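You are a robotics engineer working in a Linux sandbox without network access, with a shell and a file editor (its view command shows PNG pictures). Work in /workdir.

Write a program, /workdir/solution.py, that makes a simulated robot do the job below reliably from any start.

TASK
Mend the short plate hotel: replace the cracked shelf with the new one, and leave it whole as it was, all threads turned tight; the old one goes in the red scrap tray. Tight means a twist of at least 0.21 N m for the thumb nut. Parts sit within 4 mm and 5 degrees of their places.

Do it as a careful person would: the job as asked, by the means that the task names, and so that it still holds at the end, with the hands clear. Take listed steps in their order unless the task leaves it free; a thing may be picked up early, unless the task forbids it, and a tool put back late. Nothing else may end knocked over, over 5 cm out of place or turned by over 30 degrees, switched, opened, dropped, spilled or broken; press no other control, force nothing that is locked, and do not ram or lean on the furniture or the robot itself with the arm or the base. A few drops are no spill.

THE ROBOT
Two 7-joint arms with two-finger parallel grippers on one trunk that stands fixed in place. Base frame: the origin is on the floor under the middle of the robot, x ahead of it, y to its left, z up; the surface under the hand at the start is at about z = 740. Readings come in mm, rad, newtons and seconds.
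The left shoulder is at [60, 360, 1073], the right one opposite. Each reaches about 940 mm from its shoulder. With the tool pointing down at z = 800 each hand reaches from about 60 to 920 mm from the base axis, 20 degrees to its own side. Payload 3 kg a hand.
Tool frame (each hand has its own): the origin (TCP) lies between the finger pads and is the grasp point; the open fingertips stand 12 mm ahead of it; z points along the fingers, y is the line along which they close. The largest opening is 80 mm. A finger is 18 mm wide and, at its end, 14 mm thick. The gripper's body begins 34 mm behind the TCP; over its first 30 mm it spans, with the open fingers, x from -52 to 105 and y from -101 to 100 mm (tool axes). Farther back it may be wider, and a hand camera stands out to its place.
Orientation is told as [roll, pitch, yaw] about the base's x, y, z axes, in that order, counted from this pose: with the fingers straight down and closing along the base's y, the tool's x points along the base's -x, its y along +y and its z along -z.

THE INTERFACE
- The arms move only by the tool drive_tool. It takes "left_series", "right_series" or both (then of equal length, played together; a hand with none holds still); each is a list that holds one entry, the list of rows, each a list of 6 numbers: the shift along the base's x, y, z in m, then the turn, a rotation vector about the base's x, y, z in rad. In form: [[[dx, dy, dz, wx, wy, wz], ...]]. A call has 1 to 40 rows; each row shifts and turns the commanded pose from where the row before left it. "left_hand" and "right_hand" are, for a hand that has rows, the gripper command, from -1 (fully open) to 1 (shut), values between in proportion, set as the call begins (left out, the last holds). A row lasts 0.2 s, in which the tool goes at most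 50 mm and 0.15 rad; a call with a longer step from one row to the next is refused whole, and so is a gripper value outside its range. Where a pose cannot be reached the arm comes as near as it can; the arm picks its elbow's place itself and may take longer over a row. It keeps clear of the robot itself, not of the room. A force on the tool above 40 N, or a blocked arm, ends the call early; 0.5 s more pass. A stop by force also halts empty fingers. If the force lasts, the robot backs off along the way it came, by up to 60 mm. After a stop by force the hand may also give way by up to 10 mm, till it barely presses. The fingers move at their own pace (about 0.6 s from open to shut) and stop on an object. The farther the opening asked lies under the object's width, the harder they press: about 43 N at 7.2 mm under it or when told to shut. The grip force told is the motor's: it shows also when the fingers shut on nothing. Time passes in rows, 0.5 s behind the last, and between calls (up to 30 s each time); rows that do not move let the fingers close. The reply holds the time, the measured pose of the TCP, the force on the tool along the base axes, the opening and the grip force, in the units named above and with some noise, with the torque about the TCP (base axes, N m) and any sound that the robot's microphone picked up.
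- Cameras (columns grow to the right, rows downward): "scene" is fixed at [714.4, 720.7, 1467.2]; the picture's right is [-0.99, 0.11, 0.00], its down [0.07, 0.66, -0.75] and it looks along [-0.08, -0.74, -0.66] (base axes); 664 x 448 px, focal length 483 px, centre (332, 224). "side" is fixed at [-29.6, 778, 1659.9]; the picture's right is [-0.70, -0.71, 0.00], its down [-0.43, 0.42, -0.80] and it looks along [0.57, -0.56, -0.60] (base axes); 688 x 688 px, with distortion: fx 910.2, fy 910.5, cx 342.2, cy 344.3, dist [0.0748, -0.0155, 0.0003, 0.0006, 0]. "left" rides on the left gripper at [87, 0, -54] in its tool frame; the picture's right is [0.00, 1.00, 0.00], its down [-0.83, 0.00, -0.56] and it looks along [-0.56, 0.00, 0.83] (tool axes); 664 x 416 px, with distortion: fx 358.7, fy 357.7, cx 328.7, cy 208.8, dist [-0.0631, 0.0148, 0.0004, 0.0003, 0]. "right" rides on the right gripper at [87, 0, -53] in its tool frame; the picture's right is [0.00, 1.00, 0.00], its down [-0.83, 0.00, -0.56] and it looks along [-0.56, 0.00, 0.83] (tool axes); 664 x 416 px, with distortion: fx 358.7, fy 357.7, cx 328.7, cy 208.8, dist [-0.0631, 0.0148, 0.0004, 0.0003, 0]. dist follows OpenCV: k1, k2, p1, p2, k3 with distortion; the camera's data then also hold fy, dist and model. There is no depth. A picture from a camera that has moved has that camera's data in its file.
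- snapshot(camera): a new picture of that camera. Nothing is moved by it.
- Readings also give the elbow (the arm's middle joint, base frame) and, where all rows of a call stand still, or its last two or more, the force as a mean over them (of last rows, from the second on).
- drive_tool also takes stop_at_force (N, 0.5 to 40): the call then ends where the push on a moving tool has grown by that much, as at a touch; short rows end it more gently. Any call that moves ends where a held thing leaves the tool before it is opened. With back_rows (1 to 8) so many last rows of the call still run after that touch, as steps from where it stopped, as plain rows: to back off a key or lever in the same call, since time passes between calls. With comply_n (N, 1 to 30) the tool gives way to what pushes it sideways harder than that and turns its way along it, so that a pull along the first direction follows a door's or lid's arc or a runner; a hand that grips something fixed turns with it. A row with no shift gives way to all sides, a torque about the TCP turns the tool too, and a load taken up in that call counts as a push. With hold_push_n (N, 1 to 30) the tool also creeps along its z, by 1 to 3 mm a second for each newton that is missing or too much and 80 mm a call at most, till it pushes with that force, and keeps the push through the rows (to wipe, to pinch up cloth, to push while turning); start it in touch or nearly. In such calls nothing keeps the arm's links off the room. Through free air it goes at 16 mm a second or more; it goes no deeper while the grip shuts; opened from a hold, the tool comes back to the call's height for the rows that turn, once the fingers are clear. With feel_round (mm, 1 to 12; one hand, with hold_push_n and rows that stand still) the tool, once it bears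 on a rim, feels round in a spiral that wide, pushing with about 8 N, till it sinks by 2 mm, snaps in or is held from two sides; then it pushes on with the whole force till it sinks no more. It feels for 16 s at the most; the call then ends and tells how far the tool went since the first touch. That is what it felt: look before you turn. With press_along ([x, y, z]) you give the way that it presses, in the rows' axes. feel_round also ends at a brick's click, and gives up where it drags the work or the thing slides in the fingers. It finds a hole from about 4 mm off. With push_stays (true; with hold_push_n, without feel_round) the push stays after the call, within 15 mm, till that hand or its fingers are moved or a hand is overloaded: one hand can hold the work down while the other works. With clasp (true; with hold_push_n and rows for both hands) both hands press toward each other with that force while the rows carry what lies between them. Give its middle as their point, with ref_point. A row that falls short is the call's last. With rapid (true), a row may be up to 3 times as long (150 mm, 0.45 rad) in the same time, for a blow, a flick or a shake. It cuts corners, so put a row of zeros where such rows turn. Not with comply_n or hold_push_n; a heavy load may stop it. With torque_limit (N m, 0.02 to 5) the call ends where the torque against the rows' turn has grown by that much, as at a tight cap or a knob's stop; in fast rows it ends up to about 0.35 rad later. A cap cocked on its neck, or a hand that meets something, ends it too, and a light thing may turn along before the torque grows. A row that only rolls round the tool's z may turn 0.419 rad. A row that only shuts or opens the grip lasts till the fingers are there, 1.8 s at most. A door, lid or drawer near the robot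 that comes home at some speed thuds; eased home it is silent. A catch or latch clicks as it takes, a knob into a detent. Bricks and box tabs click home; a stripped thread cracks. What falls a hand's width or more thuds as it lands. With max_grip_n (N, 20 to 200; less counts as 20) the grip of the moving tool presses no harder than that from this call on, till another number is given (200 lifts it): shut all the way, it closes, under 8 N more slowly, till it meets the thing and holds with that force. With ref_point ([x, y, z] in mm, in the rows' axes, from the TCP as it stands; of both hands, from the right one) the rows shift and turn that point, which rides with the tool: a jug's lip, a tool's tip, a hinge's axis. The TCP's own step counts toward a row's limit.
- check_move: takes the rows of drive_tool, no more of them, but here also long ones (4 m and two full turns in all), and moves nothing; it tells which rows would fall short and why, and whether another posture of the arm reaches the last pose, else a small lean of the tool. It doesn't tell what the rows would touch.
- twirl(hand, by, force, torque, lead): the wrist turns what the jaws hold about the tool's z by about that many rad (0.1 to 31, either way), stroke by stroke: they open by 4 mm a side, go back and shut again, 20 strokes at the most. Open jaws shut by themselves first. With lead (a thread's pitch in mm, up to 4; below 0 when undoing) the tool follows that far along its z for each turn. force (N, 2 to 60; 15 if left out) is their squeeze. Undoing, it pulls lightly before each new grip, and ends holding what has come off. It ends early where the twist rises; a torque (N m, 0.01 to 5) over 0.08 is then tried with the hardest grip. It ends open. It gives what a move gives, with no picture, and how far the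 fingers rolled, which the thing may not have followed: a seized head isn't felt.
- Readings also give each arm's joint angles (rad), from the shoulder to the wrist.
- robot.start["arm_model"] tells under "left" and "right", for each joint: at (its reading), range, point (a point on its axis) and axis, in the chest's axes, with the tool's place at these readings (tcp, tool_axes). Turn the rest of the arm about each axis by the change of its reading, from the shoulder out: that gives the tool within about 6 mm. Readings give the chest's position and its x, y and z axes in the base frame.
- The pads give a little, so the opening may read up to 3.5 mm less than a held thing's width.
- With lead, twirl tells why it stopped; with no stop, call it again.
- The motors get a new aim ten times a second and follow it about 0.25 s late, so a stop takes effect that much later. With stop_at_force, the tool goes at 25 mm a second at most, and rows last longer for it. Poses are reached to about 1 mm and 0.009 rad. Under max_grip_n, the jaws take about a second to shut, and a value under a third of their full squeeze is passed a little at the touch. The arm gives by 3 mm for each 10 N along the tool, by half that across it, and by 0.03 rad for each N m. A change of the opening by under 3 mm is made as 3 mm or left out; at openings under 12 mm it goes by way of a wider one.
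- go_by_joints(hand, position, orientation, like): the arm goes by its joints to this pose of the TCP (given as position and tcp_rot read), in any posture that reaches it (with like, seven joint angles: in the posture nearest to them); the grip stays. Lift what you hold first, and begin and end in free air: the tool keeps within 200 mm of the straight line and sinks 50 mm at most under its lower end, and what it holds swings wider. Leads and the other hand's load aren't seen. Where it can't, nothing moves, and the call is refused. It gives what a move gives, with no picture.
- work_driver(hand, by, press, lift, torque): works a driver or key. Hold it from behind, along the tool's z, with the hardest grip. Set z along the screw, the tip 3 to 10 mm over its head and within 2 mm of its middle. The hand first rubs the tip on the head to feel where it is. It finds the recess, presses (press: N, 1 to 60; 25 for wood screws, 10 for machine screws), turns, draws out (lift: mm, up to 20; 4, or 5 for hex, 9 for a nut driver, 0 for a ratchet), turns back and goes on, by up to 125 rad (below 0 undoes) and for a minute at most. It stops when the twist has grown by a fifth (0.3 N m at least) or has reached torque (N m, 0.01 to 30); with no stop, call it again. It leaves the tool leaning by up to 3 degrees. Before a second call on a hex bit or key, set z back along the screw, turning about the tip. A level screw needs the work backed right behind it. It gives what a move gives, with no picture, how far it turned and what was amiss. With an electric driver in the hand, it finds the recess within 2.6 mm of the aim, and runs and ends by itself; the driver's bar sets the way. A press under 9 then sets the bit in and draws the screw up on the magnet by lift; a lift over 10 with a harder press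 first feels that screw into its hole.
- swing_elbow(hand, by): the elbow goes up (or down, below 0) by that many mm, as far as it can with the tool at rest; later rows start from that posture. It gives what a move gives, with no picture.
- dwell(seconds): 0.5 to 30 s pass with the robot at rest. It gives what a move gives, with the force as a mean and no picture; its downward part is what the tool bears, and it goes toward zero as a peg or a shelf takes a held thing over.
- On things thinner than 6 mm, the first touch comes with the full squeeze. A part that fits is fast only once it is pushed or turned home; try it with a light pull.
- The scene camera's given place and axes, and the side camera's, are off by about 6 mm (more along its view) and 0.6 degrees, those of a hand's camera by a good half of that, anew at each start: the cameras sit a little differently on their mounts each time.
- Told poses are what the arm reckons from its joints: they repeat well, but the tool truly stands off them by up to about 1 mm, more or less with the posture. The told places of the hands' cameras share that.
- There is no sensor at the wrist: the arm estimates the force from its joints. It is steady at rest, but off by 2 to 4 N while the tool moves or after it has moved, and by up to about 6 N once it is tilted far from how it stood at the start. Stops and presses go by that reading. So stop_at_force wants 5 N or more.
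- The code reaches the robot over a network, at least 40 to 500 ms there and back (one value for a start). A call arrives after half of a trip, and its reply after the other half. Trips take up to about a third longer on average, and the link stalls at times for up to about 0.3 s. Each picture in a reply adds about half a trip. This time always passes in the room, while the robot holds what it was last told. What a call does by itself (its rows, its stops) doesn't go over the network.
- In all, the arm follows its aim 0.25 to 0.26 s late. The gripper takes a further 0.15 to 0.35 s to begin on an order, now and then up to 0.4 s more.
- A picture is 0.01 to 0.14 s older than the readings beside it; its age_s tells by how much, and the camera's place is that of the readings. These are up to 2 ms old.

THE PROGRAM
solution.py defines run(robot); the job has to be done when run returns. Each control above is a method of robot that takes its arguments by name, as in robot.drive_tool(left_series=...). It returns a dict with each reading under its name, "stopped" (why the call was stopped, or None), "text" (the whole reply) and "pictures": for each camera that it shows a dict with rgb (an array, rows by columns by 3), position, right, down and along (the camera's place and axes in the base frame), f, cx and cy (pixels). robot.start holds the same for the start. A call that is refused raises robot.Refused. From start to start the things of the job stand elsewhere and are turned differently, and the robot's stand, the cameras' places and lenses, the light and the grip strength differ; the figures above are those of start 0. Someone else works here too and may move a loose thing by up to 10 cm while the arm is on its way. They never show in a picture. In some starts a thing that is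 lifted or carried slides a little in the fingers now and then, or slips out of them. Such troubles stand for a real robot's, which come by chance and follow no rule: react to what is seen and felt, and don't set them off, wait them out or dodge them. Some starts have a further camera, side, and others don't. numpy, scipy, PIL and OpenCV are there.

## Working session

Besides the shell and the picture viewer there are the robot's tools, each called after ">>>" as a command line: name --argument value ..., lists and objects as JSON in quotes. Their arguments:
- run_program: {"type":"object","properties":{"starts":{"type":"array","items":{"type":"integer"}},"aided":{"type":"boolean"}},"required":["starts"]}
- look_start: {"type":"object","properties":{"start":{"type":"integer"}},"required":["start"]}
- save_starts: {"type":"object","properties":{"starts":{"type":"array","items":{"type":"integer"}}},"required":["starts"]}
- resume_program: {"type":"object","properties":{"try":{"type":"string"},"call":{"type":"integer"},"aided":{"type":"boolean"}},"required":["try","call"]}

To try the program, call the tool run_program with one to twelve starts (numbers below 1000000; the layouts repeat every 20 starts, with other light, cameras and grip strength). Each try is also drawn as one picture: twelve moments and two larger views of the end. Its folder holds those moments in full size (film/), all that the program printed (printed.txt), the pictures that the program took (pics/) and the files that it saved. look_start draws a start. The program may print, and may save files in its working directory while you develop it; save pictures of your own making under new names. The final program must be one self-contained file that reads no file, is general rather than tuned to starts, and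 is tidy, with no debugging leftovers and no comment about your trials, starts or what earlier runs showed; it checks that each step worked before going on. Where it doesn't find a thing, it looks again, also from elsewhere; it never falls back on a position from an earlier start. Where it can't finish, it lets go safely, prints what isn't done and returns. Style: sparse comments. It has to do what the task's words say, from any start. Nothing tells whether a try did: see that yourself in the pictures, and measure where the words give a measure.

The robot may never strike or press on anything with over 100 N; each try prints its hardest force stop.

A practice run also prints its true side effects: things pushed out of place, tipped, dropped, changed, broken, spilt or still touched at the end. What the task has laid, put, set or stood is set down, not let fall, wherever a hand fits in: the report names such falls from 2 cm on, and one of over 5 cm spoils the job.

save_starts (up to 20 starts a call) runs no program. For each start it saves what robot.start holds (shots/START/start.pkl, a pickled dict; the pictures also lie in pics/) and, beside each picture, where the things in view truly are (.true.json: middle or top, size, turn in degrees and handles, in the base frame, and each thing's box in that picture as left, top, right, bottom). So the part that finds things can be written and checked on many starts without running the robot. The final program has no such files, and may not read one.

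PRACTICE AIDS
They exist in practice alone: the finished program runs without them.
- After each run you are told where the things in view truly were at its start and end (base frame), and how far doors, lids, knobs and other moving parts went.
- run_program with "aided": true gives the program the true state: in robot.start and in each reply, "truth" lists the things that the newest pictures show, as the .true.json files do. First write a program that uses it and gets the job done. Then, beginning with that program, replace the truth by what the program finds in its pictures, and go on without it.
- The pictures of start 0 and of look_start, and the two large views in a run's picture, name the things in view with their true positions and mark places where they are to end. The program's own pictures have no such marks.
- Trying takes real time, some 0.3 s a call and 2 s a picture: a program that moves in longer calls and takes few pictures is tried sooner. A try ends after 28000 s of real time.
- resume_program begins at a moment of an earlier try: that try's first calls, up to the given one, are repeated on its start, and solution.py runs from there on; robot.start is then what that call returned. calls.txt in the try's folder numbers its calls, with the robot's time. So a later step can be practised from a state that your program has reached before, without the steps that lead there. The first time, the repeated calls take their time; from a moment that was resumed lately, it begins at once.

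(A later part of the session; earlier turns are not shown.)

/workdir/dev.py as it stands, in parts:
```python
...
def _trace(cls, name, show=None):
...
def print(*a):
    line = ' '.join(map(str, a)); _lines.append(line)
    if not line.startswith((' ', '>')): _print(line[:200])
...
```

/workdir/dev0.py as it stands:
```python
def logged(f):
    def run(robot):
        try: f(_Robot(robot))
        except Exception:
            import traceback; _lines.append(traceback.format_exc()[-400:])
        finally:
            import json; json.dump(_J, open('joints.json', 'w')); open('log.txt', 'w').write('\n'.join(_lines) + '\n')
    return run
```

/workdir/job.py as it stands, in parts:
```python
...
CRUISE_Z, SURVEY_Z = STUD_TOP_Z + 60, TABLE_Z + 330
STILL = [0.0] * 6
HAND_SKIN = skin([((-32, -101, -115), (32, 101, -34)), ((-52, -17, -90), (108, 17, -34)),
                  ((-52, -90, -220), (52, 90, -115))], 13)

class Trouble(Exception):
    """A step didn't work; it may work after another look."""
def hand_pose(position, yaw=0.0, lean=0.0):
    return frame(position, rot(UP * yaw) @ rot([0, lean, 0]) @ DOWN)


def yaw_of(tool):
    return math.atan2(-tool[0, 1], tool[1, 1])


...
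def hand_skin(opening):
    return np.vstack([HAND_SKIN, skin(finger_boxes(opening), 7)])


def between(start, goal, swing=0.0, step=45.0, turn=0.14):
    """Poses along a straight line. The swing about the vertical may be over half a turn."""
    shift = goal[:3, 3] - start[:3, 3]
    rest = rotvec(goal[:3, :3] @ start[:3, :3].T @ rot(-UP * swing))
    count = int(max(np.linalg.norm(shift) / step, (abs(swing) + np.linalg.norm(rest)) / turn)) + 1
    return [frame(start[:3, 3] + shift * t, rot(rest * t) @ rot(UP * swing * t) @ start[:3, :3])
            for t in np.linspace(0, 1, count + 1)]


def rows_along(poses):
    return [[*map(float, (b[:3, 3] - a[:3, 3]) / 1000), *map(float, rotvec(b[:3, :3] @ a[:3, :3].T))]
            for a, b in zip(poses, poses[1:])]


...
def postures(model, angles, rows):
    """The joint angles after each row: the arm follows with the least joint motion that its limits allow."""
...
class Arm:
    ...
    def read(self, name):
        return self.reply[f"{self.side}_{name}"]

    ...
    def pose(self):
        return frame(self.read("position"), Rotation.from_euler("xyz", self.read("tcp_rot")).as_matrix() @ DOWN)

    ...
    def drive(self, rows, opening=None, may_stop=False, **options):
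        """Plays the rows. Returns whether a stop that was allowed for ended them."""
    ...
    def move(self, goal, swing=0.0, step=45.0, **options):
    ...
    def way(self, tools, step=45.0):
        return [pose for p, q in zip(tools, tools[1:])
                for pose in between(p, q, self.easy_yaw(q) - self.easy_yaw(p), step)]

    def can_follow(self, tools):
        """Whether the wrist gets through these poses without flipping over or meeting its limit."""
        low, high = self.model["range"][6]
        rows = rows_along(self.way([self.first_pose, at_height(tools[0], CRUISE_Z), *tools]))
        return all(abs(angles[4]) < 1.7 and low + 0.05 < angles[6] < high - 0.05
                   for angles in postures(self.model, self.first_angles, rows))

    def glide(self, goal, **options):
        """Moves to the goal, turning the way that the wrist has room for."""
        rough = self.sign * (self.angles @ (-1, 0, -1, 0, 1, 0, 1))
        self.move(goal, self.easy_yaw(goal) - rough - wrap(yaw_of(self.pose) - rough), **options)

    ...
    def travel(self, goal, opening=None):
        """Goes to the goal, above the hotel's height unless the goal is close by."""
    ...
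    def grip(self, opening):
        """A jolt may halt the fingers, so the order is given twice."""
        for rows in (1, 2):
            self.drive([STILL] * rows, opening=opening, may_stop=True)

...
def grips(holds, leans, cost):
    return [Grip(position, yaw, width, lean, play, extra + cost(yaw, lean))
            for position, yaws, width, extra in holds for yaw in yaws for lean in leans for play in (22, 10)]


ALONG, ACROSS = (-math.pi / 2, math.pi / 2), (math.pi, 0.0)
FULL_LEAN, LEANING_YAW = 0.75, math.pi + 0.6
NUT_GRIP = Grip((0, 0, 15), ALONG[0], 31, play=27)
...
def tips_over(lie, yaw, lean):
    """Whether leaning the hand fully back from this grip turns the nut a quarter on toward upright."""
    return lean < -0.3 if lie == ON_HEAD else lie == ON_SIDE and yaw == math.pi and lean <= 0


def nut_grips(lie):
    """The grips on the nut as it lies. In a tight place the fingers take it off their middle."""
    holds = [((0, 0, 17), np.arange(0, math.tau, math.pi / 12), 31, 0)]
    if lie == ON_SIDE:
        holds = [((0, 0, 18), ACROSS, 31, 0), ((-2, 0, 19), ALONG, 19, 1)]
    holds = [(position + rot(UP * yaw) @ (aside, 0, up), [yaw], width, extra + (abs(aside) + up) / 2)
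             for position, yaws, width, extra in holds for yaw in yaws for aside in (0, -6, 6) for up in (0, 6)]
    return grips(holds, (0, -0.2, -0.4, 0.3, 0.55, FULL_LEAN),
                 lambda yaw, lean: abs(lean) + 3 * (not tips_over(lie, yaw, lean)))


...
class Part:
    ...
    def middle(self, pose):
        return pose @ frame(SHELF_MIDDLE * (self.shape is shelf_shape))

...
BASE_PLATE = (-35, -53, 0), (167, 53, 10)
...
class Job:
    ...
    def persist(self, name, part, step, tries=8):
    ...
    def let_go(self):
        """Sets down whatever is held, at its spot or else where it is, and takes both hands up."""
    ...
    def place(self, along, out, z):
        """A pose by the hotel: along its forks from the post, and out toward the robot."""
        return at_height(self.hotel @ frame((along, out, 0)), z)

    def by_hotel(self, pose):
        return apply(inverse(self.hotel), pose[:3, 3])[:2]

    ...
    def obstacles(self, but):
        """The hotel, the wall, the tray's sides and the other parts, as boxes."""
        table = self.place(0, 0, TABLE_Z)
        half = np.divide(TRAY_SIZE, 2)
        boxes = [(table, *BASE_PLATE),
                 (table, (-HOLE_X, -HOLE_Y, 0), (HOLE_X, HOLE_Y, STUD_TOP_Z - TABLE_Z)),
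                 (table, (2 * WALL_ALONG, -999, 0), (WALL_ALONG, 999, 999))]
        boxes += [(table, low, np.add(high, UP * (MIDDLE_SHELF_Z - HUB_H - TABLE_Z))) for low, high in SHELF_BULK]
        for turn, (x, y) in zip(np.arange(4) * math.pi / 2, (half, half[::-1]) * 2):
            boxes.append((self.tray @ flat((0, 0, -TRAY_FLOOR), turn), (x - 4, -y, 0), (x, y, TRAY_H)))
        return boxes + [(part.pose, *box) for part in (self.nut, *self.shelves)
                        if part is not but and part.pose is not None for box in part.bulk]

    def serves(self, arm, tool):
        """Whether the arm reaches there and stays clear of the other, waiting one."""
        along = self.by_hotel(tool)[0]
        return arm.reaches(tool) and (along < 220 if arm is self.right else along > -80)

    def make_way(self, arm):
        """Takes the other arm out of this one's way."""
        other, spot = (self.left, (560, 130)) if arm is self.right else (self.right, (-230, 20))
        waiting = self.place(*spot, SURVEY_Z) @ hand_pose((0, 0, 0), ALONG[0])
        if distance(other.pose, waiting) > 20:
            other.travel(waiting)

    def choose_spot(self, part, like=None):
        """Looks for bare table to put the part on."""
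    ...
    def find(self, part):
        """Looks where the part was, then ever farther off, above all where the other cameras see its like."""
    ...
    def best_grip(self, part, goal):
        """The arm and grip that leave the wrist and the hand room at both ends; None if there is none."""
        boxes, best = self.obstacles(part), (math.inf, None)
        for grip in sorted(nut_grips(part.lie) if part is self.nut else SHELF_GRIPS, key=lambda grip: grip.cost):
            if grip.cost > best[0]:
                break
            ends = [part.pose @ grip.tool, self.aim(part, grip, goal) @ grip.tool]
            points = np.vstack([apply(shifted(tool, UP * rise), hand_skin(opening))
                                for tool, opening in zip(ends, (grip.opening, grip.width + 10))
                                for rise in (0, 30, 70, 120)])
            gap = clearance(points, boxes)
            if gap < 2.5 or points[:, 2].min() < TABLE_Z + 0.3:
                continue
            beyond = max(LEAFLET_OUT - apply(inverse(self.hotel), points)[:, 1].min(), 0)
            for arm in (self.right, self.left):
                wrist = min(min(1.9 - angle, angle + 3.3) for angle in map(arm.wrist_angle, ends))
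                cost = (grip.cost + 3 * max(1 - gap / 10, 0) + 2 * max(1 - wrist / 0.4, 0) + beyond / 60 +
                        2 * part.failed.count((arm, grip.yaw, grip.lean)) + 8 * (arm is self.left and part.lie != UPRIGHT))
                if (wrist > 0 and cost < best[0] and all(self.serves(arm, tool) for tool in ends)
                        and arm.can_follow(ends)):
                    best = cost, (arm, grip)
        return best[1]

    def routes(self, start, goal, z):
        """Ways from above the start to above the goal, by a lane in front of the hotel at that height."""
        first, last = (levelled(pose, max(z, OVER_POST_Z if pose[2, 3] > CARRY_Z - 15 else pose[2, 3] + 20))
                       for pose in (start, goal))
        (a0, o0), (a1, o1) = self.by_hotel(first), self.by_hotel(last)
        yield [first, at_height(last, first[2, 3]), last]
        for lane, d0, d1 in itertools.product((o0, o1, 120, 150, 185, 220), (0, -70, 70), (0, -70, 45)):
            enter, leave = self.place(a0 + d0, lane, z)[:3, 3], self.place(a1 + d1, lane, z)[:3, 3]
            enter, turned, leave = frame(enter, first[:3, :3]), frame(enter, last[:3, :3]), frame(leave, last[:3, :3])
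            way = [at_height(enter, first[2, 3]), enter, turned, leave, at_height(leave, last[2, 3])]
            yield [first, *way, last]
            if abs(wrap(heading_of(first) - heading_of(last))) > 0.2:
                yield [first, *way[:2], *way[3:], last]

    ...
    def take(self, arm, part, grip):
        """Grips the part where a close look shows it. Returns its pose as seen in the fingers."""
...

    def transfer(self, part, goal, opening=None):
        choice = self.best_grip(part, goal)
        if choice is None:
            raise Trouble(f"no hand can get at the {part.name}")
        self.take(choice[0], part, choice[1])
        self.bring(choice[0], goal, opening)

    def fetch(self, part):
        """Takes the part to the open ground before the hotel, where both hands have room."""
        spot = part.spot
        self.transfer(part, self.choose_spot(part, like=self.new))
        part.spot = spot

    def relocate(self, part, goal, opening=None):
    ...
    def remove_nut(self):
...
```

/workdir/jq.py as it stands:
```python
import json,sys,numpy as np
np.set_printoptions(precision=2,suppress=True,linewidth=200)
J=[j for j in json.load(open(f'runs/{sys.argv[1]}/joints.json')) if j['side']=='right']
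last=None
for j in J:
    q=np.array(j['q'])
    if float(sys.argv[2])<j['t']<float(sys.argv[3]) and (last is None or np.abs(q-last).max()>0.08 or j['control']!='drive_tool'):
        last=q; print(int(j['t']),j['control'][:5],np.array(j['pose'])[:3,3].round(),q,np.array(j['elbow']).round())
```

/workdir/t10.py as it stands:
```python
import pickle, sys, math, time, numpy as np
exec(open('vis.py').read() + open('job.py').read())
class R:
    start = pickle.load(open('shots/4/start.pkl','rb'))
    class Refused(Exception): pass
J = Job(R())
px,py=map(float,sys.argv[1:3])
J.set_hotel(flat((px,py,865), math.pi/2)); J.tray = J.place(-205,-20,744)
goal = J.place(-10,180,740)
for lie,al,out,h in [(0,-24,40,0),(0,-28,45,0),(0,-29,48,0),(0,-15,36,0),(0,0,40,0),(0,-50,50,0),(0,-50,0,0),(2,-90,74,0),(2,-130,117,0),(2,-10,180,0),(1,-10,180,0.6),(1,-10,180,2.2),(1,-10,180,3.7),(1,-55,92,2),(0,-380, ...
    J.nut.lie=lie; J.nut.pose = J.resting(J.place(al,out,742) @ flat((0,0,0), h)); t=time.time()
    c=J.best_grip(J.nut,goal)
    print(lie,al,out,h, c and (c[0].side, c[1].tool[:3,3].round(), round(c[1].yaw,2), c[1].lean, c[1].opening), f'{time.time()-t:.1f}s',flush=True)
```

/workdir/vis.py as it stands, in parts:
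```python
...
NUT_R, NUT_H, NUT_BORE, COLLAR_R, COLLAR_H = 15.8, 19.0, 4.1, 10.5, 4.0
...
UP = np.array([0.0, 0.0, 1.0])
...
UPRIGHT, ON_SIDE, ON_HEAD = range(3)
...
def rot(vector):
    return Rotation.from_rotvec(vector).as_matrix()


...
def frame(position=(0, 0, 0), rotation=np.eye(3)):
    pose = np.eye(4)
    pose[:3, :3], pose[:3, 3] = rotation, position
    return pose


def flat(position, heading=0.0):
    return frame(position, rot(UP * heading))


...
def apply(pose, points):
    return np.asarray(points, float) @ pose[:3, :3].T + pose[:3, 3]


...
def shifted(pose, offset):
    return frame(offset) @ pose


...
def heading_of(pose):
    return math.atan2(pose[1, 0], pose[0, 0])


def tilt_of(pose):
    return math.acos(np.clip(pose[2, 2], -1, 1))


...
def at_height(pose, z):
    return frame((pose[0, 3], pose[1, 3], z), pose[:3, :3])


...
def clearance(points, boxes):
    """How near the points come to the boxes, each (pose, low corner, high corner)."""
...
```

```bash
cd /workdir; python3 - <<'E'
s=open('job.py').read()
def rep(a,b):
    global s
    assert s.count(a)==1,(s.count(a),a)
    s=s.replace(a,b)
rep('''    """The grips on the nut as it lies. In a tight place the fingers take it off their middle."""
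    holds = [((0, 0, 17), np.arange(0, math.tau, math.pi / 12), 31, 0)]
    if lie == ON_SIDE:
        holds = [((0, 0, 18), ACROSS, 31, 0), ((-2, 0, 19), ALONG, 19, 1)]
    holds = [(position + rot(UP * yaw) @ (aside, 0, up), [yaw], width, extra + (abs(aside) + up) / 2)
             for position, yaws, width, extra in holds for yaw in yaws for aside in (0, -6, 6) for up in (0, 6)]
    return grips(holds, (0, -0.2, -0.4, 0.3, 0.55, FULL_LEAN),
                 lambda yaw, lean: abs(lean) + 3 * (not tips_over(lie, yaw, lean)))
''','''    holds = [((0, 0, 17), ALL_ROUND, 31, 0), ((0, 0, 23), ALL_ROUND, 31, 4)]
    if lie == ON_SIDE:
        holds = [((0, 0, 18), ACROSS, 31, 0), ((-2, 0, 19), ALONG, 19, 1), ((0, 0, 24), ACROSS, 31, 4)]
    return grips(holds, (0, -0.2, -0.4, 0.4, FULL_LEAN), lambda yaw, lean: abs(lean) + 3 * (not tips_over(lie, yaw, lean)))
''')
rep('''ALONG, ACROSS = (-math.pi / 2, math.pi / 2), (math.pi, 0.0)
''','''ALONG, ACROSS, ALL_ROUND = (-math.pi / 2, math.pi / 2), (math.pi, 0.0), np.arange(0, math.tau, math.pi / 12)
''')
rep('''def between(start''','''def sweep(tools, openings):
    """Points on the hand as it comes down to each of these poses."""
    return np.vstack([apply(shifted(tool, UP * rise), hand_skin(opening))
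                      for tool, opening in zip(tools, openings) for rise in (0, 30, 70, 120)])


def between(start''')
rep('''            points = np.vstack([apply(shifted(tool, UP * rise), hand_skin(opening))
                                for tool, opening in zip(ends, (grip.opening, grip.width + 10))
                                for rise in (0, 30, 70, 120)])
''','''            points = sweep(ends, (grip.opening, grip.width + 10))
''')
rep('''    def routes(self, start, goal, z):''','''    def best_drag(self):
        """The arm, and the tool's first and last pose, to draw the nut into the open; None if there are none."""
        nut, boxes, best = self.nut, self.obstacles(self.nut), (-math.inf, None)
        top = nut.pose[:3, 3] + UP * (2 * NUT_R if nut.lie == ON_SIDE else NUT_H)
        for yaw, lean, arm in itertools.product(ALL_ROUND, (0, -0.3, -0.6), (self.right, self.left)):
            back = -rot(UP * yaw)[:, 0]
            ends = [hand_pose(top + UP * 15 + back * way, yaw, lean) for way in (6, 56)]
            gap = clearance(sweep(ends, (0, 0)), boxes)
            room = [clearance([top + back * way - UP * 4], boxes) - NUT_R for way in (15, 30, 50)]
            merit = min(gap, 10) + room[-1] / 4 + 3 * lean - 3 * (arm is self.left)
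            if (gap > 2 and min(room) > -2 and merit > best[0] and all(self.serves(arm, tool) for tool in ends)
                    and arm.can_follow(ends)):
                best = merit, (arm, *ends)
        return best[1]

    def routes(self, start, goal, z):''')
rep('''    def transfer(self, part, goal, opening=None):
        choice = self.best_grip(part, goal)
''','''    def drag_nut(self):
        """Draws the nut out of a tight place, with the shut fingertips pressed on its top."""
        choice = self.best_drag()
        if choice:
            arm, first, last = choice
            self.make_way(arm)
            arm.travel(shifted(first, UP * 110), opening=0)
            arm.move(shifted(first, UP * -8), step=4.0, stop_at_force=6)
            arm.drive(rows_along(between(first, last, step=4.0)), may_stop=True, hold_push_n=6, press_along=[0, 0, -1])
            arm.rise()
            self.find(self.nut)

    def transfer(self, part, goal, opening=None):
        choice = self.best_grip(part, goal)
''')
rep('''        spot = part.spot
        self.transfer(part, self.choose_spot(part, like=self.new))
        part.spot = spot
''','''        spot, ground = part.spot, self.choose_spot(part, like=self.new)
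        if part is self.nut and self.best_grip(part, ground) is None:
            self.drag_nut()
        self.transfer(part, ground)
        part.spot = spot
''')
open('job.py','w').write(s)
E
cat >> dev.py <<'E'
_trace(Job, 'drag_nut')
_trace(Job, 'best_drag', lambda s, r: r and f"{r[0].side} {r[1][:3,3]} yaw {yaw_of(r[1]):.2f} tilt {math.pi-tilt_of(r[1]):.2f}")
E
python3 - <<'E'
s=open('/workdir/t10.py').read()
s=s.replace("    print(lie","    d=None if c else J.best_drag()\n    print(d and (d[0].side, round(yaw_of(d[1]),2), round(math.pi-tilt_of(d[1]),2)), lie").replace("(0,100,90,0)]","(0,100,70,0),(0,100,-70,0),(0,-400,150,0),(0,-105,30,0),(1,-105,0,0),(0,-60,-50,0)]")
open('/workdir/t10.py','w').write(s)
E
python3 t10.py 575 -105 > /tmp/a.txt & python3 t10.py 675 -205 > /tmp/b.txt; wait; cat /tmp/a.txt /tmp/b.txt | sed 's/np.float64//'
```

```text
('right', 0.26, 0.6) 0 -24 40 0 None 6.1s
('right', 0.26, 0.6) 0 -28 45 0 None 5.9s
('right', 0.26, 0.6) 0 -29 48 0 None 6.1s
None 0 -15 36 0 None 6.2s
None 0 0 40 0 None 6.1s
None 0 -50 50 0 ('left', array([ 0.,  0., 23.]), (3.14), 0.4, 53) 4.5s
None 0 -50 0 0 None 6.0s
None 2 -90 74 0 ('right', array([ 0.,  0., 17.]), (4.71), -0.2, 53) 2.6s
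None 2 -130 117 0 ('right', array([ 0.,  0., 17.]), (4.45), -0.4, 53) 0.3s
None 2 -10 180 0 ('right', array([ 0.,  0., 17.]), (3.93), -0.4, 53) 0.5s
None 1 -10 180 0.6 ('right', array([ 0.,  0., 18.]), 3.14, 0, 53) 0.0s
None 1 -10 180 2.2 ('right', array([ 0.,  0., 18.]), 3.14, 0, 53) 0.0s
None 1 -10 180 3.7 ('right', array([ 0.,  0., 18.]), 3.14, 0, 53) 0.0s
None 1 -55 92 2 ('right', array([ 0.,  0., 18.]), 3.14, -0.2, 53) 0.1s
('right', -1.57, 0.3) 0 -380 150 0 None 6.1s
None 0 100 80 0 None 6.2s
None 0 100 70 0 None 6.0s
None 0 100 -70 0 None 6.1s
None 0 -400 150 0 None 6.2s
('right', 2.36, 0.3) 0 -105 30 0 None 6.2s
None 1 -105 0 0 ('right', array([ 0.,  0., 18.]), 0.0, 0, 41) 0.4s
None 0 -60 -50 0 ('right', array([ 0.,  0., 17.]), (0.0), -0.2, 53) 2.2s
('right', 0.26, 0.6) 0 -24 40 0 None 6.0s
('right', 0.26, 0.6) 0 -28 45 0 None 6.0s
('right', 0.26, 0.6) 0 -29 48 0 None 6.0s
None 0 -15 36 0 None 5.9s
None 0 0 40 0 None 6.1s
None 0 -50 50 0 ('right', array([ 0.,  0., 23.]), (6.02), -0.2, 53) 4.6s
None 0 -50 0 0 None 6.0s
None 2 -90 74 0 ('right', array([ 0.,  0., 17.]), (4.71), -0.4, 53) 0.5s
None 2 -130 117 0 ('right', array([ 0.,  0., 17.]), (4.71), -0.4, 53) 0.3s
None 2 -10 180 0 ('right', array([ 0.,  0., 17.]), (4.97), -0.4, 53) 0.5s
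None 1 -10 180 0.6 ('right', array([ 0.,  0., 18.]), 3.14, 0, 53) 0.0s
None 1 -10 180 2.2 ('right', array([ 0.,  0., 18.]), 3.14, 0, 53) 0.0s
None 1 -10 180 3.7 ('right', array([ 0.,  0., 18.]), 3.14, 0, 53) 0.0s
None 1 -55 92 2 ('right', array([ 0.,  0., 18.]), 3.14, -0.2, 53) 0.1s
('right', -1.57, 0.3) 0 -380 150 0 None 6.1s
('right', 0.52, 0.6) 0 100 80 0 None 6.1s
None 0 100 70 0 None 5.9s
None 0 100 -70 0 None 5.9s
None 0 -400 150 0 None 6.0s
('right', 2.36, 0.3) 0 -105 30 0 None 6.1s
None 1 -105 0 0 ('right', array([ 0.,  0., 18.]), 0.0, 0, 41) 0.4s
None 0 -60 -50 0 ('right', array([ 0.,  0., 17.]), (0.0), -0.2, 53) 2.2s
```

```bash
cd /workdir; python3 - <<'E'
s=open('job.py').read()
def rep(a,b):
    global s
    assert s.count(a)==1,(s.count(a),a)
    s=s.replace(a,b)
rep('''((-52, -17, -90), (108, 17, -34)),
                  ((-52, -90, -220), (52, 90, -115))], 13)''','''((-52, -17, -90), (92, 17, -35)),
                  ((92, -17, -80), (106, 17, -47)), ((-52, -90, -220), (52, 90, -115))], 13)''')
rep('''        for yaw, lean, arm in itertools.product(ALL_ROUND, (0, -0.3, -0.6), (self.right, self.left)):''',
'''        for yaw, lean, arm in itertools.product(ALL_ROUND, (0, -0.3, -0.55, -0.68), (self.right, self.left)):''')
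rep('''        boxes = [(table, *BASE_PLATE),''','''        boxes = [(table, *BASE_PLATE),''')
open('job.py','w').write(s)
E
cat > exp4.py <<'E'

@logged
def run(robot):
    J = Job(robot); arm = J.right; nut = J.nut
    rng = np.random.default_rng(int(abs(robot.start['left_position'][0]) * 10) + 0)
    J.persist('hotel', None, J.find_hotel)
    if not J.persist('nut', nut, J.remove_nut): return
    for n in range(4):
        t = rng.uniform(0.3, 0.6) if n < 2 else rng.uniform(0.15, 1.3)
        where = J.place(-70*min(t,1), 112*min(t,1), 740 + 186 - max(t-1,0)*150)
        try:
            nut.pose = flat(nut.pose[:3, 3], heading_of(J.hotel))
            J.take(arm, nut, NUT_GRIP)
            arm.move(at_height(arm.pose, 945)); arm.glide(at_height(where, 926) @ NUT_GRIP.tool)
            arm.move(where @ NUT_GRIP.tool @ frame((0,0,0), rot([0, (n>=2)*rng.uniform(-.5,.5), 0])))
            print('DROP', n, J.by_hotel(where), round(where[2,3]-740))
            arm.load = None
            arm.drive([[0,0,-0.002,0,0,0]]*2, opening=46)
        except Trouble as e: print('natural', e)
        first = [True]
        def step():
            if first[0]: first[0] = False; raise Trouble('dropped')
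            print('FOUND', nut.lie, J.by_hotel(nut.pose), round(nut.pose[2,3]-740))
            J.remove_nut()
        if not J.persist('recover', nut, step, 4): print('FAILED'); break
    J.let_go()
E
sed -i 's/    if not line.startswith((. ., .>.)): _print(line\[:200\])/    if not line.startswith((" ", ">")) and "dropped" not in line: _print(line[:200])/' dev.py; grep -n "_print(line" dev.py
cat vis.py job.py dev.py dev0.py exp4.py > solution.py; python3 -c "import solution"
```

```text
56:    if not line.startswith((" ", ">")) and "dropped" not in line: _print(line[:200])
```

>>> run_program --starts '[0,1,3,4]' --aided true

```text
start 0: the program ran to its end; ended at 302 s after 68 calls; force stops 0; side effects: none; picture: runs/030_start0/film.png
truly, at the start (base frame, mm): shelf middle [675.0, -21.0, 777.0], turned -90.0 degrees; shelf middle [675.0, -21.0, 812.0], turned -90.0 degrees; new shelf middle [735.0, 245.0, 757.0], turned 100.0 degrees; shelf middle [675.0, -21.0, 882.0], turned -90.0 degrees; thumb nut middle [675.0, -105.0, 910.0], turned -90.0 degrees; cracked shelf middle [675.0, -21.0, 847.0], turned -90.0 degrees; scrap top [695.0, -310.0, 744.0], turned -90.0 degrees; blue well insert middle [640.0, 420.0, 753.0], turned -90.0 degrees; green well insert middle [715.0, 420.0, 753.0], turned -90.0 degrees
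truly, at the end (base frame, mm): shelf middle [675.0, -21.0, 777.0], turned -90.0 degrees; shelf middle [675.0, -21.0, 811.0], turned -90.0 degrees; new shelf middle [735.0, 245.0, 757.0], turned 100.0 degrees; shelf middle [675.0, -21.0, 881.0], turned -90.0 degrees; thumb nut middle [617.0, -130.0, 755.0], turned 94.0 degrees; cracked shelf middle [675.0, -21.0, 846.0], turned -90.0 degrees; scrap top [695.0, -310.0, 744.0], turned -90.0 degrees; red scrap tray middle [695.0, -310.0, 755.0], turned -90.0 degrees; leaflet middle [926.0, -141.0, 873.0], turned -81.0 degrees; blue well insert middle [640.0, 420.0, 753.0], turned -90.0 degrees; green well insert middle [640.0, 492.0, 753.0], turned -90.0 degrees; yellow well insert middle [640.0, 565.0, 753.0], turned -90.0 degrees; green well insert middle [715.0, 420.0, 753.0], turned -90.0 degrees; blue well insert middle [715.0, 492.0, 753.0], turned -90.0 degrees; yellow well insert middle [715.0, 565.0, 753.0], turned -90.0 degrees; deep lid middle [825.0, 495.0, 764.0], turned -88.0 degrees
DROP 0 [-23.3  37.2] 186
FOUND 0 [-21.8  39.1] 10
Trying to recover: the right arm was stopped.
Letting go: the right arm was stopped.
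Trying to recover: the right arm was stopped.
Letting go: the right arm was stopped.
Trying to recover: the right arm was stopped.
FAILED
Letting go: the right arm was stopped.

start 1: the program ran to its end; ended at 588 s after 335 calls; force stops 0; side effects: ht nut on the floor; picture: runs/030_start1/film.png
truly, at the start (base frame, mm): shelf middle [775.0, -21.0, 777.0], turned -90.0 degrees; shelf middle [775.0, -21.0, 812.0], turned -90.0 degrees; new shelf middle [728.0, 273.0, 757.0], turned 5.0 degrees; shelf middle [775.0, -21.0, 882.0], turned -90.0 degrees; thumb nut middle [775.0, -105.0, 910.0], turned -90.0 degrees; cracked shelf middle [775.0, -21.0, 847.0], turned -90.0 degrees; scrap top [795.0, -310.0, 744.0], turned -90.0 degrees
truly, at the end (base frame, mm): shelf middle [775.0, -21.0, 777.0], turned -90.0 degrees; shelf middle [775.0, -21.0, 811.0], turned -90.0 degrees; new shelf middle [728.0, 273.0, 757.0], turned 5.0 degrees; shelf middle [775.0, -21.0, 881.0], turned -90.0 degrees; cracked shelf middle [775.0, -21.0, 846.0], turned -90.0 degrees; scrap top [795.0, -310.0, 744.0], turned -90.0 degrees; blue well insert middle [740.0, 420.0, 753.0], turned -90.0 degrees; green well insert middle [740.0, 492.0, 753.0], turned -90.0 degrees; red scrap tray middle [795.0, -310.0, 755.0], turned -90.0 degrees; green well insert middle [815.0, 420.0, 753.0], turned -90.0 degrees; yellow well insert middle [740.0, 565.0, 753.0], turned -90.0 degrees; blue well insert middle [815.0, 492.0, 753.0], turned -90.0 degrees; yellow well insert middle [815.0, 565.0, 753.0], turned -90.0 degrees; deep lid middle [925.0, 495.0, 764.0], turned -88.0 degrees
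natural the thumb nut slipped out of the fingers
FOUND 0 [-278.9  123.5] 0
DROP 1 [-33.1  52.9] 186
FOUND 0 [-30.2 237.4] 0
Trying to recover: the thumb nut slipped out of the fingers.
FOUND 0 [-142.6  182.5] 0
DROP 2 [-63.2 101.1] 186
FOUND 0 [-50.6 226.2] 0
DROP 3 [-15.1  24.1] 186
Trying to recover: the thumb nut is not to be seen.
Trying to recover: the thumb nut is not to be seen.
Trying to recover: the thumb nut is not to be seen.
FAILED

start 3: the program ran to its end; ended at 453 s after 146 calls; force stops 0; side effects: none; picture: runs/030_start3/film.png
truly, at the start (base frame, mm): shelf middle [575.0, -121.0, 777.0], turned -90.0 degrees; shelf middle [575.0, -121.0, 812.0], turned -90.0 degrees; new shelf middle [530.0, 154.0, 757.0], turned 100.0 degrees; shelf middle [575.0, -121.0, 882.0], turned -90.0 degrees; thumb nut middle [575.0, -205.0, 910.0], turned -90.0 degrees; cracked shelf middle [575.0, -121.0, 847.0], turned -90.0 degrees; scrap top [595.0, -410.0, 744.0], turned -90.0 degrees; red scrap tray middle [595.0, -410.0, 755.0], turned -90.0 degrees
truly, at the end (base frame, mm): shelf middle [575.0, -121.0, 777.0], turned -90.0 degrees; shelf middle [575.0, -121.0, 811.0], turned -90.0 degrees; new shelf middle [530.0, 154.0, 757.0], turned 100.0 degrees; shelf middle [575.0, -121.0, 881.0], turned -90.0 degrees; thumb nut middle [535.0, -230.0, 759.0], turned -71.0 degrees; cracked shelf middle [575.0, -121.0, 846.0], turned -90.0 degrees; scrap top [595.0, -410.0, 744.0], turned -90.0 degrees; red scrap tray middle [595.0, -410.0, 755.0], turned -90.0 degrees; blue well insert middle [540.0, 320.0, 753.0], turned -90.0 degrees; green well insert middle [540.0, 392.0, 753.0], turned -90.0 degrees; yellow well insert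 middle [540.0, 465.0, 753.0], turned -90.0 degrees; green well insert middle [615.0, 320.0, 753.0], turned -90.0 degrees; blue well insert middle [615.0, 392.0, 753.0], turned -90.0 degrees; yellow well insert middle [615.0, 465.0, 753.0], turned -90.0 degrees; leaflet middle [897.0, -99.0, 873.0], turned -92.0 degrees; deep lid middle [725.0, 395.0, 764.0], turned -88.0 degrees
DROP 0 [-30.9  49.5] 186
FOUND 1 [-39.  100.2] 0
DROP 1 [-23.9  38.2] 186
FOUND 0 [-24.6  40. ] 10
Trying to recover: the right arm fell short.
FOUND 0 [-24.7  39.8] 10
Trying to recover: the right arm fell short.
FOUND 0 [-24.6  39.7] 10
Trying to recover: the right arm fell short.
FAILED

start 4: the program ran to its end; ended at 488 s after 174 calls; force stops 0; side effects: none; picture: runs/030_start4/film.png
truly, at the start (base frame, mm): shelf middle [575.0, -21.0, 777.0], turned -90.0 degrees; shelf middle [575.0, -21.0, 812.0], turned -90.0 degrees; new shelf middle [483.0, 268.0, 757.0], turned -144.0 degrees; shelf middle [575.0, -21.0, 882.0], turned -90.0 degrees; thumb nut middle [575.0, -105.0, 910.0], turned -90.0 degrees; cracked shelf middle [575.0, -21.0, 847.0], turned -90.0 degrees; scrap top [595.0, -310.0, 744.0], turned -90.0 degrees; red scrap tray middle [595.0, -310.0, 755.0], turned -90.0 degrees; blue well insert middle [540.0, 420.0, 753.0], turned -90.0 degrees; green well insert middle [615.0, 420.0, 753.0], turned -90.0 degrees
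truly, at the end (base frame, mm): shelf middle [575.0, -21.0, 777.0], turned -90.0 degrees; shelf middle [575.0, -21.0, 812.0], turned -90.0 degrees; new shelf middle [483.0, 268.0, 757.0], turned -144.0 degrees; shelf middle [575.0, -21.0, 881.0], turned -90.0 degrees; thumb nut middle [530.0, -132.0, 759.0], turned 158.0 degrees; cracked shelf middle [575.0, -21.0, 846.0], turned -90.0 degrees; scrap top [595.0, -310.0, 744.0], turned -90.0 degrees; red scrap tray middle [595.0, -310.0, 755.0], turned -90.0 degrees; green well insert middle [540.0, 492.0, 753.0], turned -90.0 degrees; blue well insert middle [540.0, 420.0, 753.0], turned -90.0 degrees; yellow well insert middle [540.0, 565.0, 753.0], turned -90.0 degrees; blue well insert middle [615.0, 492.0, 753.0], turned -90.0 degrees; green well insert middle [615.0, 420.0, 753.0], turned -90.0 degrees; yellow well insert middle [615.0, 565.0, 753.0], turned -90.0 degrees; deep lid middle [725.0, 495.0, 764.0], turned -88.0 degrees; leaflet middle [911.0, -25.0, 873.0], turned -94.0 degrees
DROP 0 [-30.6  48.9] 186
FOUND 1 [ 93.6 249.6] 0
DROP 1 [-26.6  42.6] 186
FOUND 0 [-27.6  46.3] 10
Trying to recover: the right arm fell short.
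FOUND 0 [-27.6  46. ] 10
Trying to recover: the right arm fell short.
FOUND 0 [-27.5  46. ] 10
Trying to recover: the right arm fell short.
FAILED
```

```bash
cd /workdir; for s in 0 3 4; do grep -A12 -m1 "best_drag" runs/030_start$s/log.txt | grep -v " T " | cut -c1-210; echo; done; python3 jq.py 030_start4 395 425; python3 jq.py 030_start0 275 300
```

```text
  = best_drag right [ 629.9 -127.3  784. ] yaw 0.26 tilt 0.68
    r 281 drive [ 630.  -127.6  973.7] y0.26 F[0.0, -0.9, 1.0] M0.09 w0.0 q0.4,-0.1,1.11 e-315 _hand=1.0 
    r 283 drive [ 629.9 -127.3  894.6] y0.26 F[0.1, -0.3, 1.3] M0.10 w0.0 q0.3,-0.0,2.03 e-307 _hand=1.0 
    r 290 drive [ 629.9 -126.4  783.9] y0.26 F[0.1, 0.1, 0.7] M0.24 w0.0 q-0.5,0.8,1.86 e-434 force=6 ['stopped in row 30 : F changed by as much as was asked; the commanded p']
    r 293 drive [ 594.6 -129.4  778. ] y0.27 F[1.5, -1.0, 0.2] M0.19 w0.0 q-0.5,0.8,1.95 e-441 ush_n=6 along=[0, 0, -1] ['the right forearm leant on something, up to 44 N', 'hardest press of base, trunk or arm 
    r 294 drive [ 593.6 -127.1  780.1] y0.27 F[1.3, -1.4, 0.3] M0.22 w0.0 q-0.5,0.8,1.94 e-441  ['the right forearm leant on something, up to 31 N', 'hardest press of base, trunk or arm so far: 43 N', 'stopped 
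Trying to recover: the right arm was stopped.
> let_go
    r 295 drive [ 593.3 -127.   779.9] y0.28 F[1.1, -1.8, 0.2] M0.31 w45.9 q-0.5,0.8,1.94 e-442 _hand=-0.15 ['the right forearm leant on something, up to 17 N', 'hardest press of base, trunk or arm so far: 43 N
    r 296 drive [ 593.3 -127.   779.9] y0.28 F[1.2, -1.8, 0.2] M0.31 w45.9 q-0.5,0.8,1.94 e-442 _hand=-0.15 ['the right forearm leant on something, up to 13 N', 'hardest press of base, trunk or arm so far: 43 N
    r 298 drive [ 591.6 -124.4  781.8] y0.28 F[-0.3, -0.6, 0.3] M0.09 w45.9 q-0.5,0.8,1.98 e-429  ['the right forearm leant on something, up to 29 N', 'hardest press of base, trunk or arm so far: 43 N', 'stoppe
Letting go: the right arm was stopped.
> find thumb nut

  = best_drag right [ 529.2 -231.4  784. ] yaw 0.26 tilt 0.68
    r 380 drive [ 529.4 -231.2  973.8] y0.26 F[-0.3, 1.0, 3.5] M0.06 w0.0 q0.3,-0.0,-0.11 e-344 _hand=1.0 
    r 381 drive [ 528.6 -231.5  893.9] y0.26 F[-0.8, 0.5, 4.0] M0.09 w0.0 q0.3,-0.1,0.04 e-317 _hand=1.0 
    r 384 drive [ 530.  -231.   871.8] y0.26 F[-0.3, 0.3, 3.2] M0.11 w0.0 q0.3,-0.0,0.01 e-314 force=6 
Trying to recover: the right arm fell short.
> let_go
    r 385 drive [ 530.  -231.   871.8] y0.26 F[-0.3, 0.3, 3.2] M0.11 w45.5 q0.3,-0.0,0.01 e-314 _hand=-0.15 
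    r 386 drive [ 530.  -231.   871.8] y0.26 F[-0.3, 0.3, 3.3] M0.11 w45.5 q0.3,-0.0,0.01 e-314 _hand=-0.15 
    r 388 drive [ 529.5 -231.1  974.1] y0.26 F[-0.4, 0.6, 1.9] M-0.01 w45.5 q0.3,-0.0,-0.02 e-346  
> find thumb nut
    r 390 drive [ 451.4 -274.5  974.9] y0.01 F[1.6, 0.5, 2.3] M0.01 w79.6 q0.1,0.1,0.18 e-354 _hand=-1.0 
    r 392 drive [ 535.  -184.7  975. ] y-0.00 F[-1.5, -0.8, 1.3] M0.09 w79.6 q0.2,0.2,0.35 e-331 _hand=-1.0 
  = find_near True lie 0 [ 535.2 -229.9  750. ] h90.5 t0.0

  = best_drag right [ 522.3 -133.7  784. ] yaw 0.26 tilt 0.68
    r 393 drive [ 522.  -133.6  974. ] y0.26 F[-2.0, 0.9, 0.7] M0.06 w0.0 q-0.6,0.9,1.69 e-333 _hand=1.0 
    r 394 drive [ 523.1 -134.3  893.9] y0.26 F[-1.2, 1.4, 1.3] M0.16 w0.0 q-0.6,0.9,2.08 e-383 _hand=1.0 
    r 395 go_by [ 523.1 -134.2  894. ] y0.26 F[-1.0, 1.3, 1.3] M0.17 w0.0 q-0.6,0.9,2.07 e-383 ition=[523.1, -134.3, 893.9] ation=[0.004, -0.677, 0.258] like=[-0.3219537543868664, 0.23888660504858164, 0.6663083
    r 396 go_by [ 523.1 -134.2  894. ] y0.26 F[-1.1, 1.3, 1.4] M0.17 w0.0 q-0.6,0.9,2.07 e-383 ition=[523.1, -134.2, 894.0] ation=[0.004, -0.677, 0.258] like=[-0.31985732199807837, 0.23885434274056463, 0.666031
    r 397 go_by [ 523.1 -134.2  894. ] y0.26 F[-1.0, 1.4, 1.2] M0.16 w0.0 q-0.6,0.9,2.07 e-383 ition=[523.1, -134.2, 894.0] ation=[0.004, -0.677, 0.258] like=[-0.3199054611707852, 0.23887052758547192, 0.6661697
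    r 398 go_by [ 523.1 -134.2  894. ] y0.26 F[-1.1, 1.3, 1.2] M0.16 w0.0 q-0.6,0.9,2.07 e-383 ition=[523.1, -134.2, 894.0] ation=[0.004, -0.677, 0.258] like=[-0.3199054611707852, 0.23887052758547192, 0.6661697
    r 399 go_by [ 523.1 -134.2  894. ] y0.26 F[-0.9, 1.3, 1.2] M0.17 w0.0 q-0.6,0.9,2.07 e-383 ition=[523.1, -134.2, 894.0] ation=[0.004, -0.677, 0.258] like=[-0.3199054611707852, 0.23887052758547192, 0.6661697
    r 400 go_by [ 523.1 -134.3  894. ] y0.26 F[-1.0, 1.4, 1.2] M0.17 w0.0 q-0.6,0.9,2.07 e-383 ition=[523.1, -134.2, 894.0] ation=[0.004, -0.677, 0.258] like=[-0.3199054611707852, 0.23887052758547192, 0.6661697
    r 401 go_by [ 523.1 -134.3  894. ] y0.26 F[-1.0, 1.1, 1.2] M0.19 w0.0 q-0.6,0.9,2.07 e-383 ition=[523.1, -134.3, 894.0] ation=[0.004, -0.677, 0.258] like=[-0.3199054611707852, 0.23887052758547192, 0.6661697
    r 402 go_by [ 523.1 -134.2  894. ] y0.26 F[-1.1, 1.3, 1.1] M0.17 w0.0 q-0.6,0.9,2.07 e-383 ition=[523.1, -134.3, 894.0] ation=[0.004, -0.677, 0.258] like=[-0.3199054611707852, 0.23887052758547192, 0.6661697
    r 403 go_by [ 523.1 -134.2  894. ] y0.26 F[-1.0, 1.4, 1.4] M0.18 w0.0 q-0.6,0.9,2.07 e-383 ition=[523.1, -134.2, 894.0] ation=[0.004, -0.677, 0.258] like=[-0.3199054611707852, 0.23887052758547192, 0.6661697
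    r 404 go_by [ 523.1 -134.2  894. ] y0.26 F[-1.0, 1.4, 1.2] M0.15 w0.0 q-0.6,0.9,2.07 e-383 ition=[523.1, -134.2, 894.0] ation=[0.004, -0.677, 0.258] like=[-0.3199054611707852, 0.23887052758547192, 0.6661697

395 go_by [ 523. -134.  894.] [-0.58  0.3   0.92  2.41 -2.16  0.27  2.07] [ 215. -383. 1359.]
396 go_by [ 523. -134.  894.] [-0.58  0.3   0.92  2.41 -2.16  0.27  2.07] [ 215. -383. 1359.]
397 go_by [ 523. -134.  894.] [-0.58  0.3   0.92  2.41 -2.16  0.27  2.07] [ 215. -383. 1359.]
397 go_by [ 523. -134.  894.] [-0.58  0.3   0.92  2.41 -2.16  0.27  2.07] [ 215. -383. 1359.]
398 go_by [ 523. -134.  894.] [-0.58  0.3   0.92  2.41 -2.16  0.27  2.07] [ 215. -383. 1359.]
399 go_by [ 523. -134.  894.] [-0.58  0.3   0.92  2.41 -2.16  0.27  2.07] [ 215. -383. 1359.]
400 go_by [ 523. -134.  894.] [-0.58  0.3   0.92  2.41 -2.16  0.27  2.07] [ 215. -383. 1359.]
401 go_by [ 523. -134.  894.] [-0.58  0.3   0.92  2.41 -2.16  0.27  2.07] [ 215. -383. 1359.]
402 go_by [ 523. -134.  894.] [-0.58  0.3   0.92  2.41 -2.16  0.27  2.07] [ 215. -383. 1359.]
403 go_by [ 523. -134.  894.] [-0.58  0.3   0.92  2.41 -2.16  0.27  2.07] [ 215. -383. 1359.]
404 go_by [ 523. -134.  894.] [-0.58  0.3   0.92  2.41 -2.16  0.27  2.07] [ 215. -383. 1359.]
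405 go_by [ 523. -134.  894.] [-0.58  0.3   0.92  2.41 -2.16  0.27  2.07] [ 215. -383. 1359.]
409 drive [ 523. -134.  975.] [-0.69 -0.02  0.98  2.48 -1.65  0.    1.68] [ 135. -333. 1390.]
412 drive [ 559. -261. 1070.] [ 0.16 -0.11  0.04  2.21  0.    1.04  0.19] [ 105. -350. 1396.]
413 go_by [ 560. -260. 1070.] [ 0.16 -0.11  0.04  2.2   0.    1.04  0.2 ] [ 106. -350. 1396.]
414 drive [ 438. -177.  975.] [ 0.28 -0.24  0.18  2.61  0.06  0.77  0.41] [  58. -345. 1399.]
416 drive [528. -87. 974.] [ 0.3   0.11  0.23  2.2  -0.04  0.84  0.55] [ 163. -308. 1379.]
418 drive [ 415. -175. 1070.] [ 0.22 -0.17  0.16  2.22  0.2   1.54  0.32] [  84. -341. 1398.]
281 drive [ 630. -128.  974.] [ 0.37  0.22 -0.11  2.26 -1.1  -0.01  1.11] [ 203. -315. 1363.]
282 drive [ 630. -127.  895.] [ 0.26  0.42 -0.    2.04 -2.04 -0.    2.03] [ 258. -307. 1327.]
289 drive [ 630. -126.  784.] [-0.46  0.88  0.78  2.03 -2.3   0.46  1.86] [ 337. -434. 1229.]
293 drive [ 595. -129.  778.] [-0.51  0.85  0.81  2.14 -2.38  0.51  1.95] [ 330. -441. 1239.]
299 drive [ 592. -122.  808.] [-0.54  0.79  0.87  2.17 -2.3   0.49  1.9 ] [ 317. -441. 1257.]
```

```bash
cd /workdir; python3 - <<'E'
s=open('job.py').read()
def rep(a,b):
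    global s
    assert s.count(a)==1,(s.count(a),a)
    s=s.replace(a,b)
rep('''        """Whether the wrist gets through these poses without flipping over or meeting its limit."""
        low, high = self.model["range"][6]
        rows = rows_along(self.way([self.first_pose, at_height(tools[0], CRUISE_Z), *tools]))
        return all(abs(angles[4]) < 1.7 and low + 0.05 < angles[6] < high - 0.05
                   for angles in postures(self.model, self.first_angles, rows))
''','''        """Whether the wrist keeps within its limits. Leaning in line with the forearm, the hand would flip it over."""
        (low, high), upright = self.model["range"][6], tilt_of(tools[0]) > math.pi - 0.05
        rows = rows_along(self.way([self.first_pose, at_height(tools[0], CRUISE_Z), *tools]))
        return all(abs(angles[4]) < 1.9 and (upright or angles[5] > 0.28) and low + 0.05 < angles[6] < high - 0.05
                   for angles in postures(self.model, self.first_angles, rows))
''')
open('job.py','w').write(s)
E
python3 t10.py 575 -105 > /tmp/a.txt & python3 t10.py 675 -205 > /tmp/b.txt; wait; paste /tmp/a.txt /tmp/b.txt | sed 's/np.float64//g; s/array//g; s/ \+/ /g' 
```

```text
None 0 -24 40 0 None 9.5s	('left', 0.26, 0.68) 0 -24 40 0 None 9.9s
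None 0 -28 45 0 None 9.7s	('left', 0.26, 0.68) 0 -28 45 0 None 10.8s
None 0 -29 48 0 None 10.4s	('left', 0.26, 0.55) 0 -29 48 0 None 9.1s
None 0 -15 36 0 None 9.9s	('left', 0.26, 0.68) 0 -15 36 0 None 9.3s
None 0 0 40 0 None 10.2s	('left', 0.26, 0.68) 0 0 40 0 None 9.2s
None 0 -50 50 0 ('left', ([ 0., 0., 23.]), (3.14), 0.4, 53) 6.4s	None 0 -50 50 0 ('right', ([ 0., 0., 23.]), (3.14), 0.4, 53) 6.9s
None 0 -50 0 0 None 9.8s	None 0 -50 0 0 None 10.0s
None 2 -90 74 0 ('right', ([ 0., 0., 17.]), (1.57), 0, 53) 4.0s	None 2 -90 74 0 ('right', ([ 0., 0., 17.]), (4.71), 0, 53) 3.7s
None 2 -130 117 0 ('right', ([ 0., 0., 17.]), (1.31), 0, 53) 2.1s	None 2 -130 117 0 ('right', ([ 0., 0., 17.]), (1.05), 0, 53) 1.4s
None 2 -10 180 0 ('right', ([ 0., 0., 17.]), (0.0), 0, 53) 3.2s	None 2 -10 180 0 ('right', ([ 0., 0., 17.]), (0.0), 0, 53) 2.2s
None 1 -10 180 0.6 ('right', ([ 0., 0., 18.]), 3.14, 0, 53) 0.0s	None 1 -10 180 0.6 ('right', ([ 0., 0., 18.]), 3.14, 0, 53) 0.1s
None 1 -10 180 2.2 ('right', ([ 0., 0., 18.]), 3.14, 0, 53) 0.1s	None 1 -10 180 2.2 ('right', ([ 0., 0., 18.]), 3.14, 0, 53) 0.1s
None 1 -10 180 3.7 ('right', ([ 0., 0., 18.]), 3.14, 0, 53) 0.1s	None 1 -10 180 3.7 ('right', ([ 0., 0., 18.]), 3.14, 0, 53) 0.1s
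None 1 -55 92 2 ('right', ([ 0., 0., 18.]), 3.14, 0, 53) 0.1s	None 1 -55 92 2 ('right', ([ 0., 0., 18.]), 3.14, 0, 53) 0.2s
None 0 -380 150 0 None 9.4s	None 0 -380 150 0 None 10.1s
None 0 100 80 0 None 9.0s	('left', -0.0, 0.55) 0 100 80 0 None 9.1s
None 0 100 70 0 None 9.0s	None 0 100 70 0 None 8.9s
('right', 3.14, 0.68) 0 100 -70 0 None 9.6s	None 0 100 -70 0 None 9.1s
None 0 -400 150 0 None 9.5s	None 0 -400 150 0 None 9.4s
('right', 2.36, 0.3) 0 -105 30 0 None 9.3s	('right', 2.36, 0.3) 0 -105 30 0 None 9.8s
None 1 -105 0 0 ('right', ([ 0., 0., 18.]), 0.0, 0, 41) 0.5s	None 1 -105 0 0 ('right', ([ 0., 0., 18.]), 0.0, 0, 41) 0.5s
None 0 -60 -50 0 ('left', ([ 0., 0., 17.]), (3.14), 0.4, 53) 2.6s	None 0 -60 -50 0 ('right', ([ 0., 0., 17.]), (3.14), 0.4, 53) 3.2s
```

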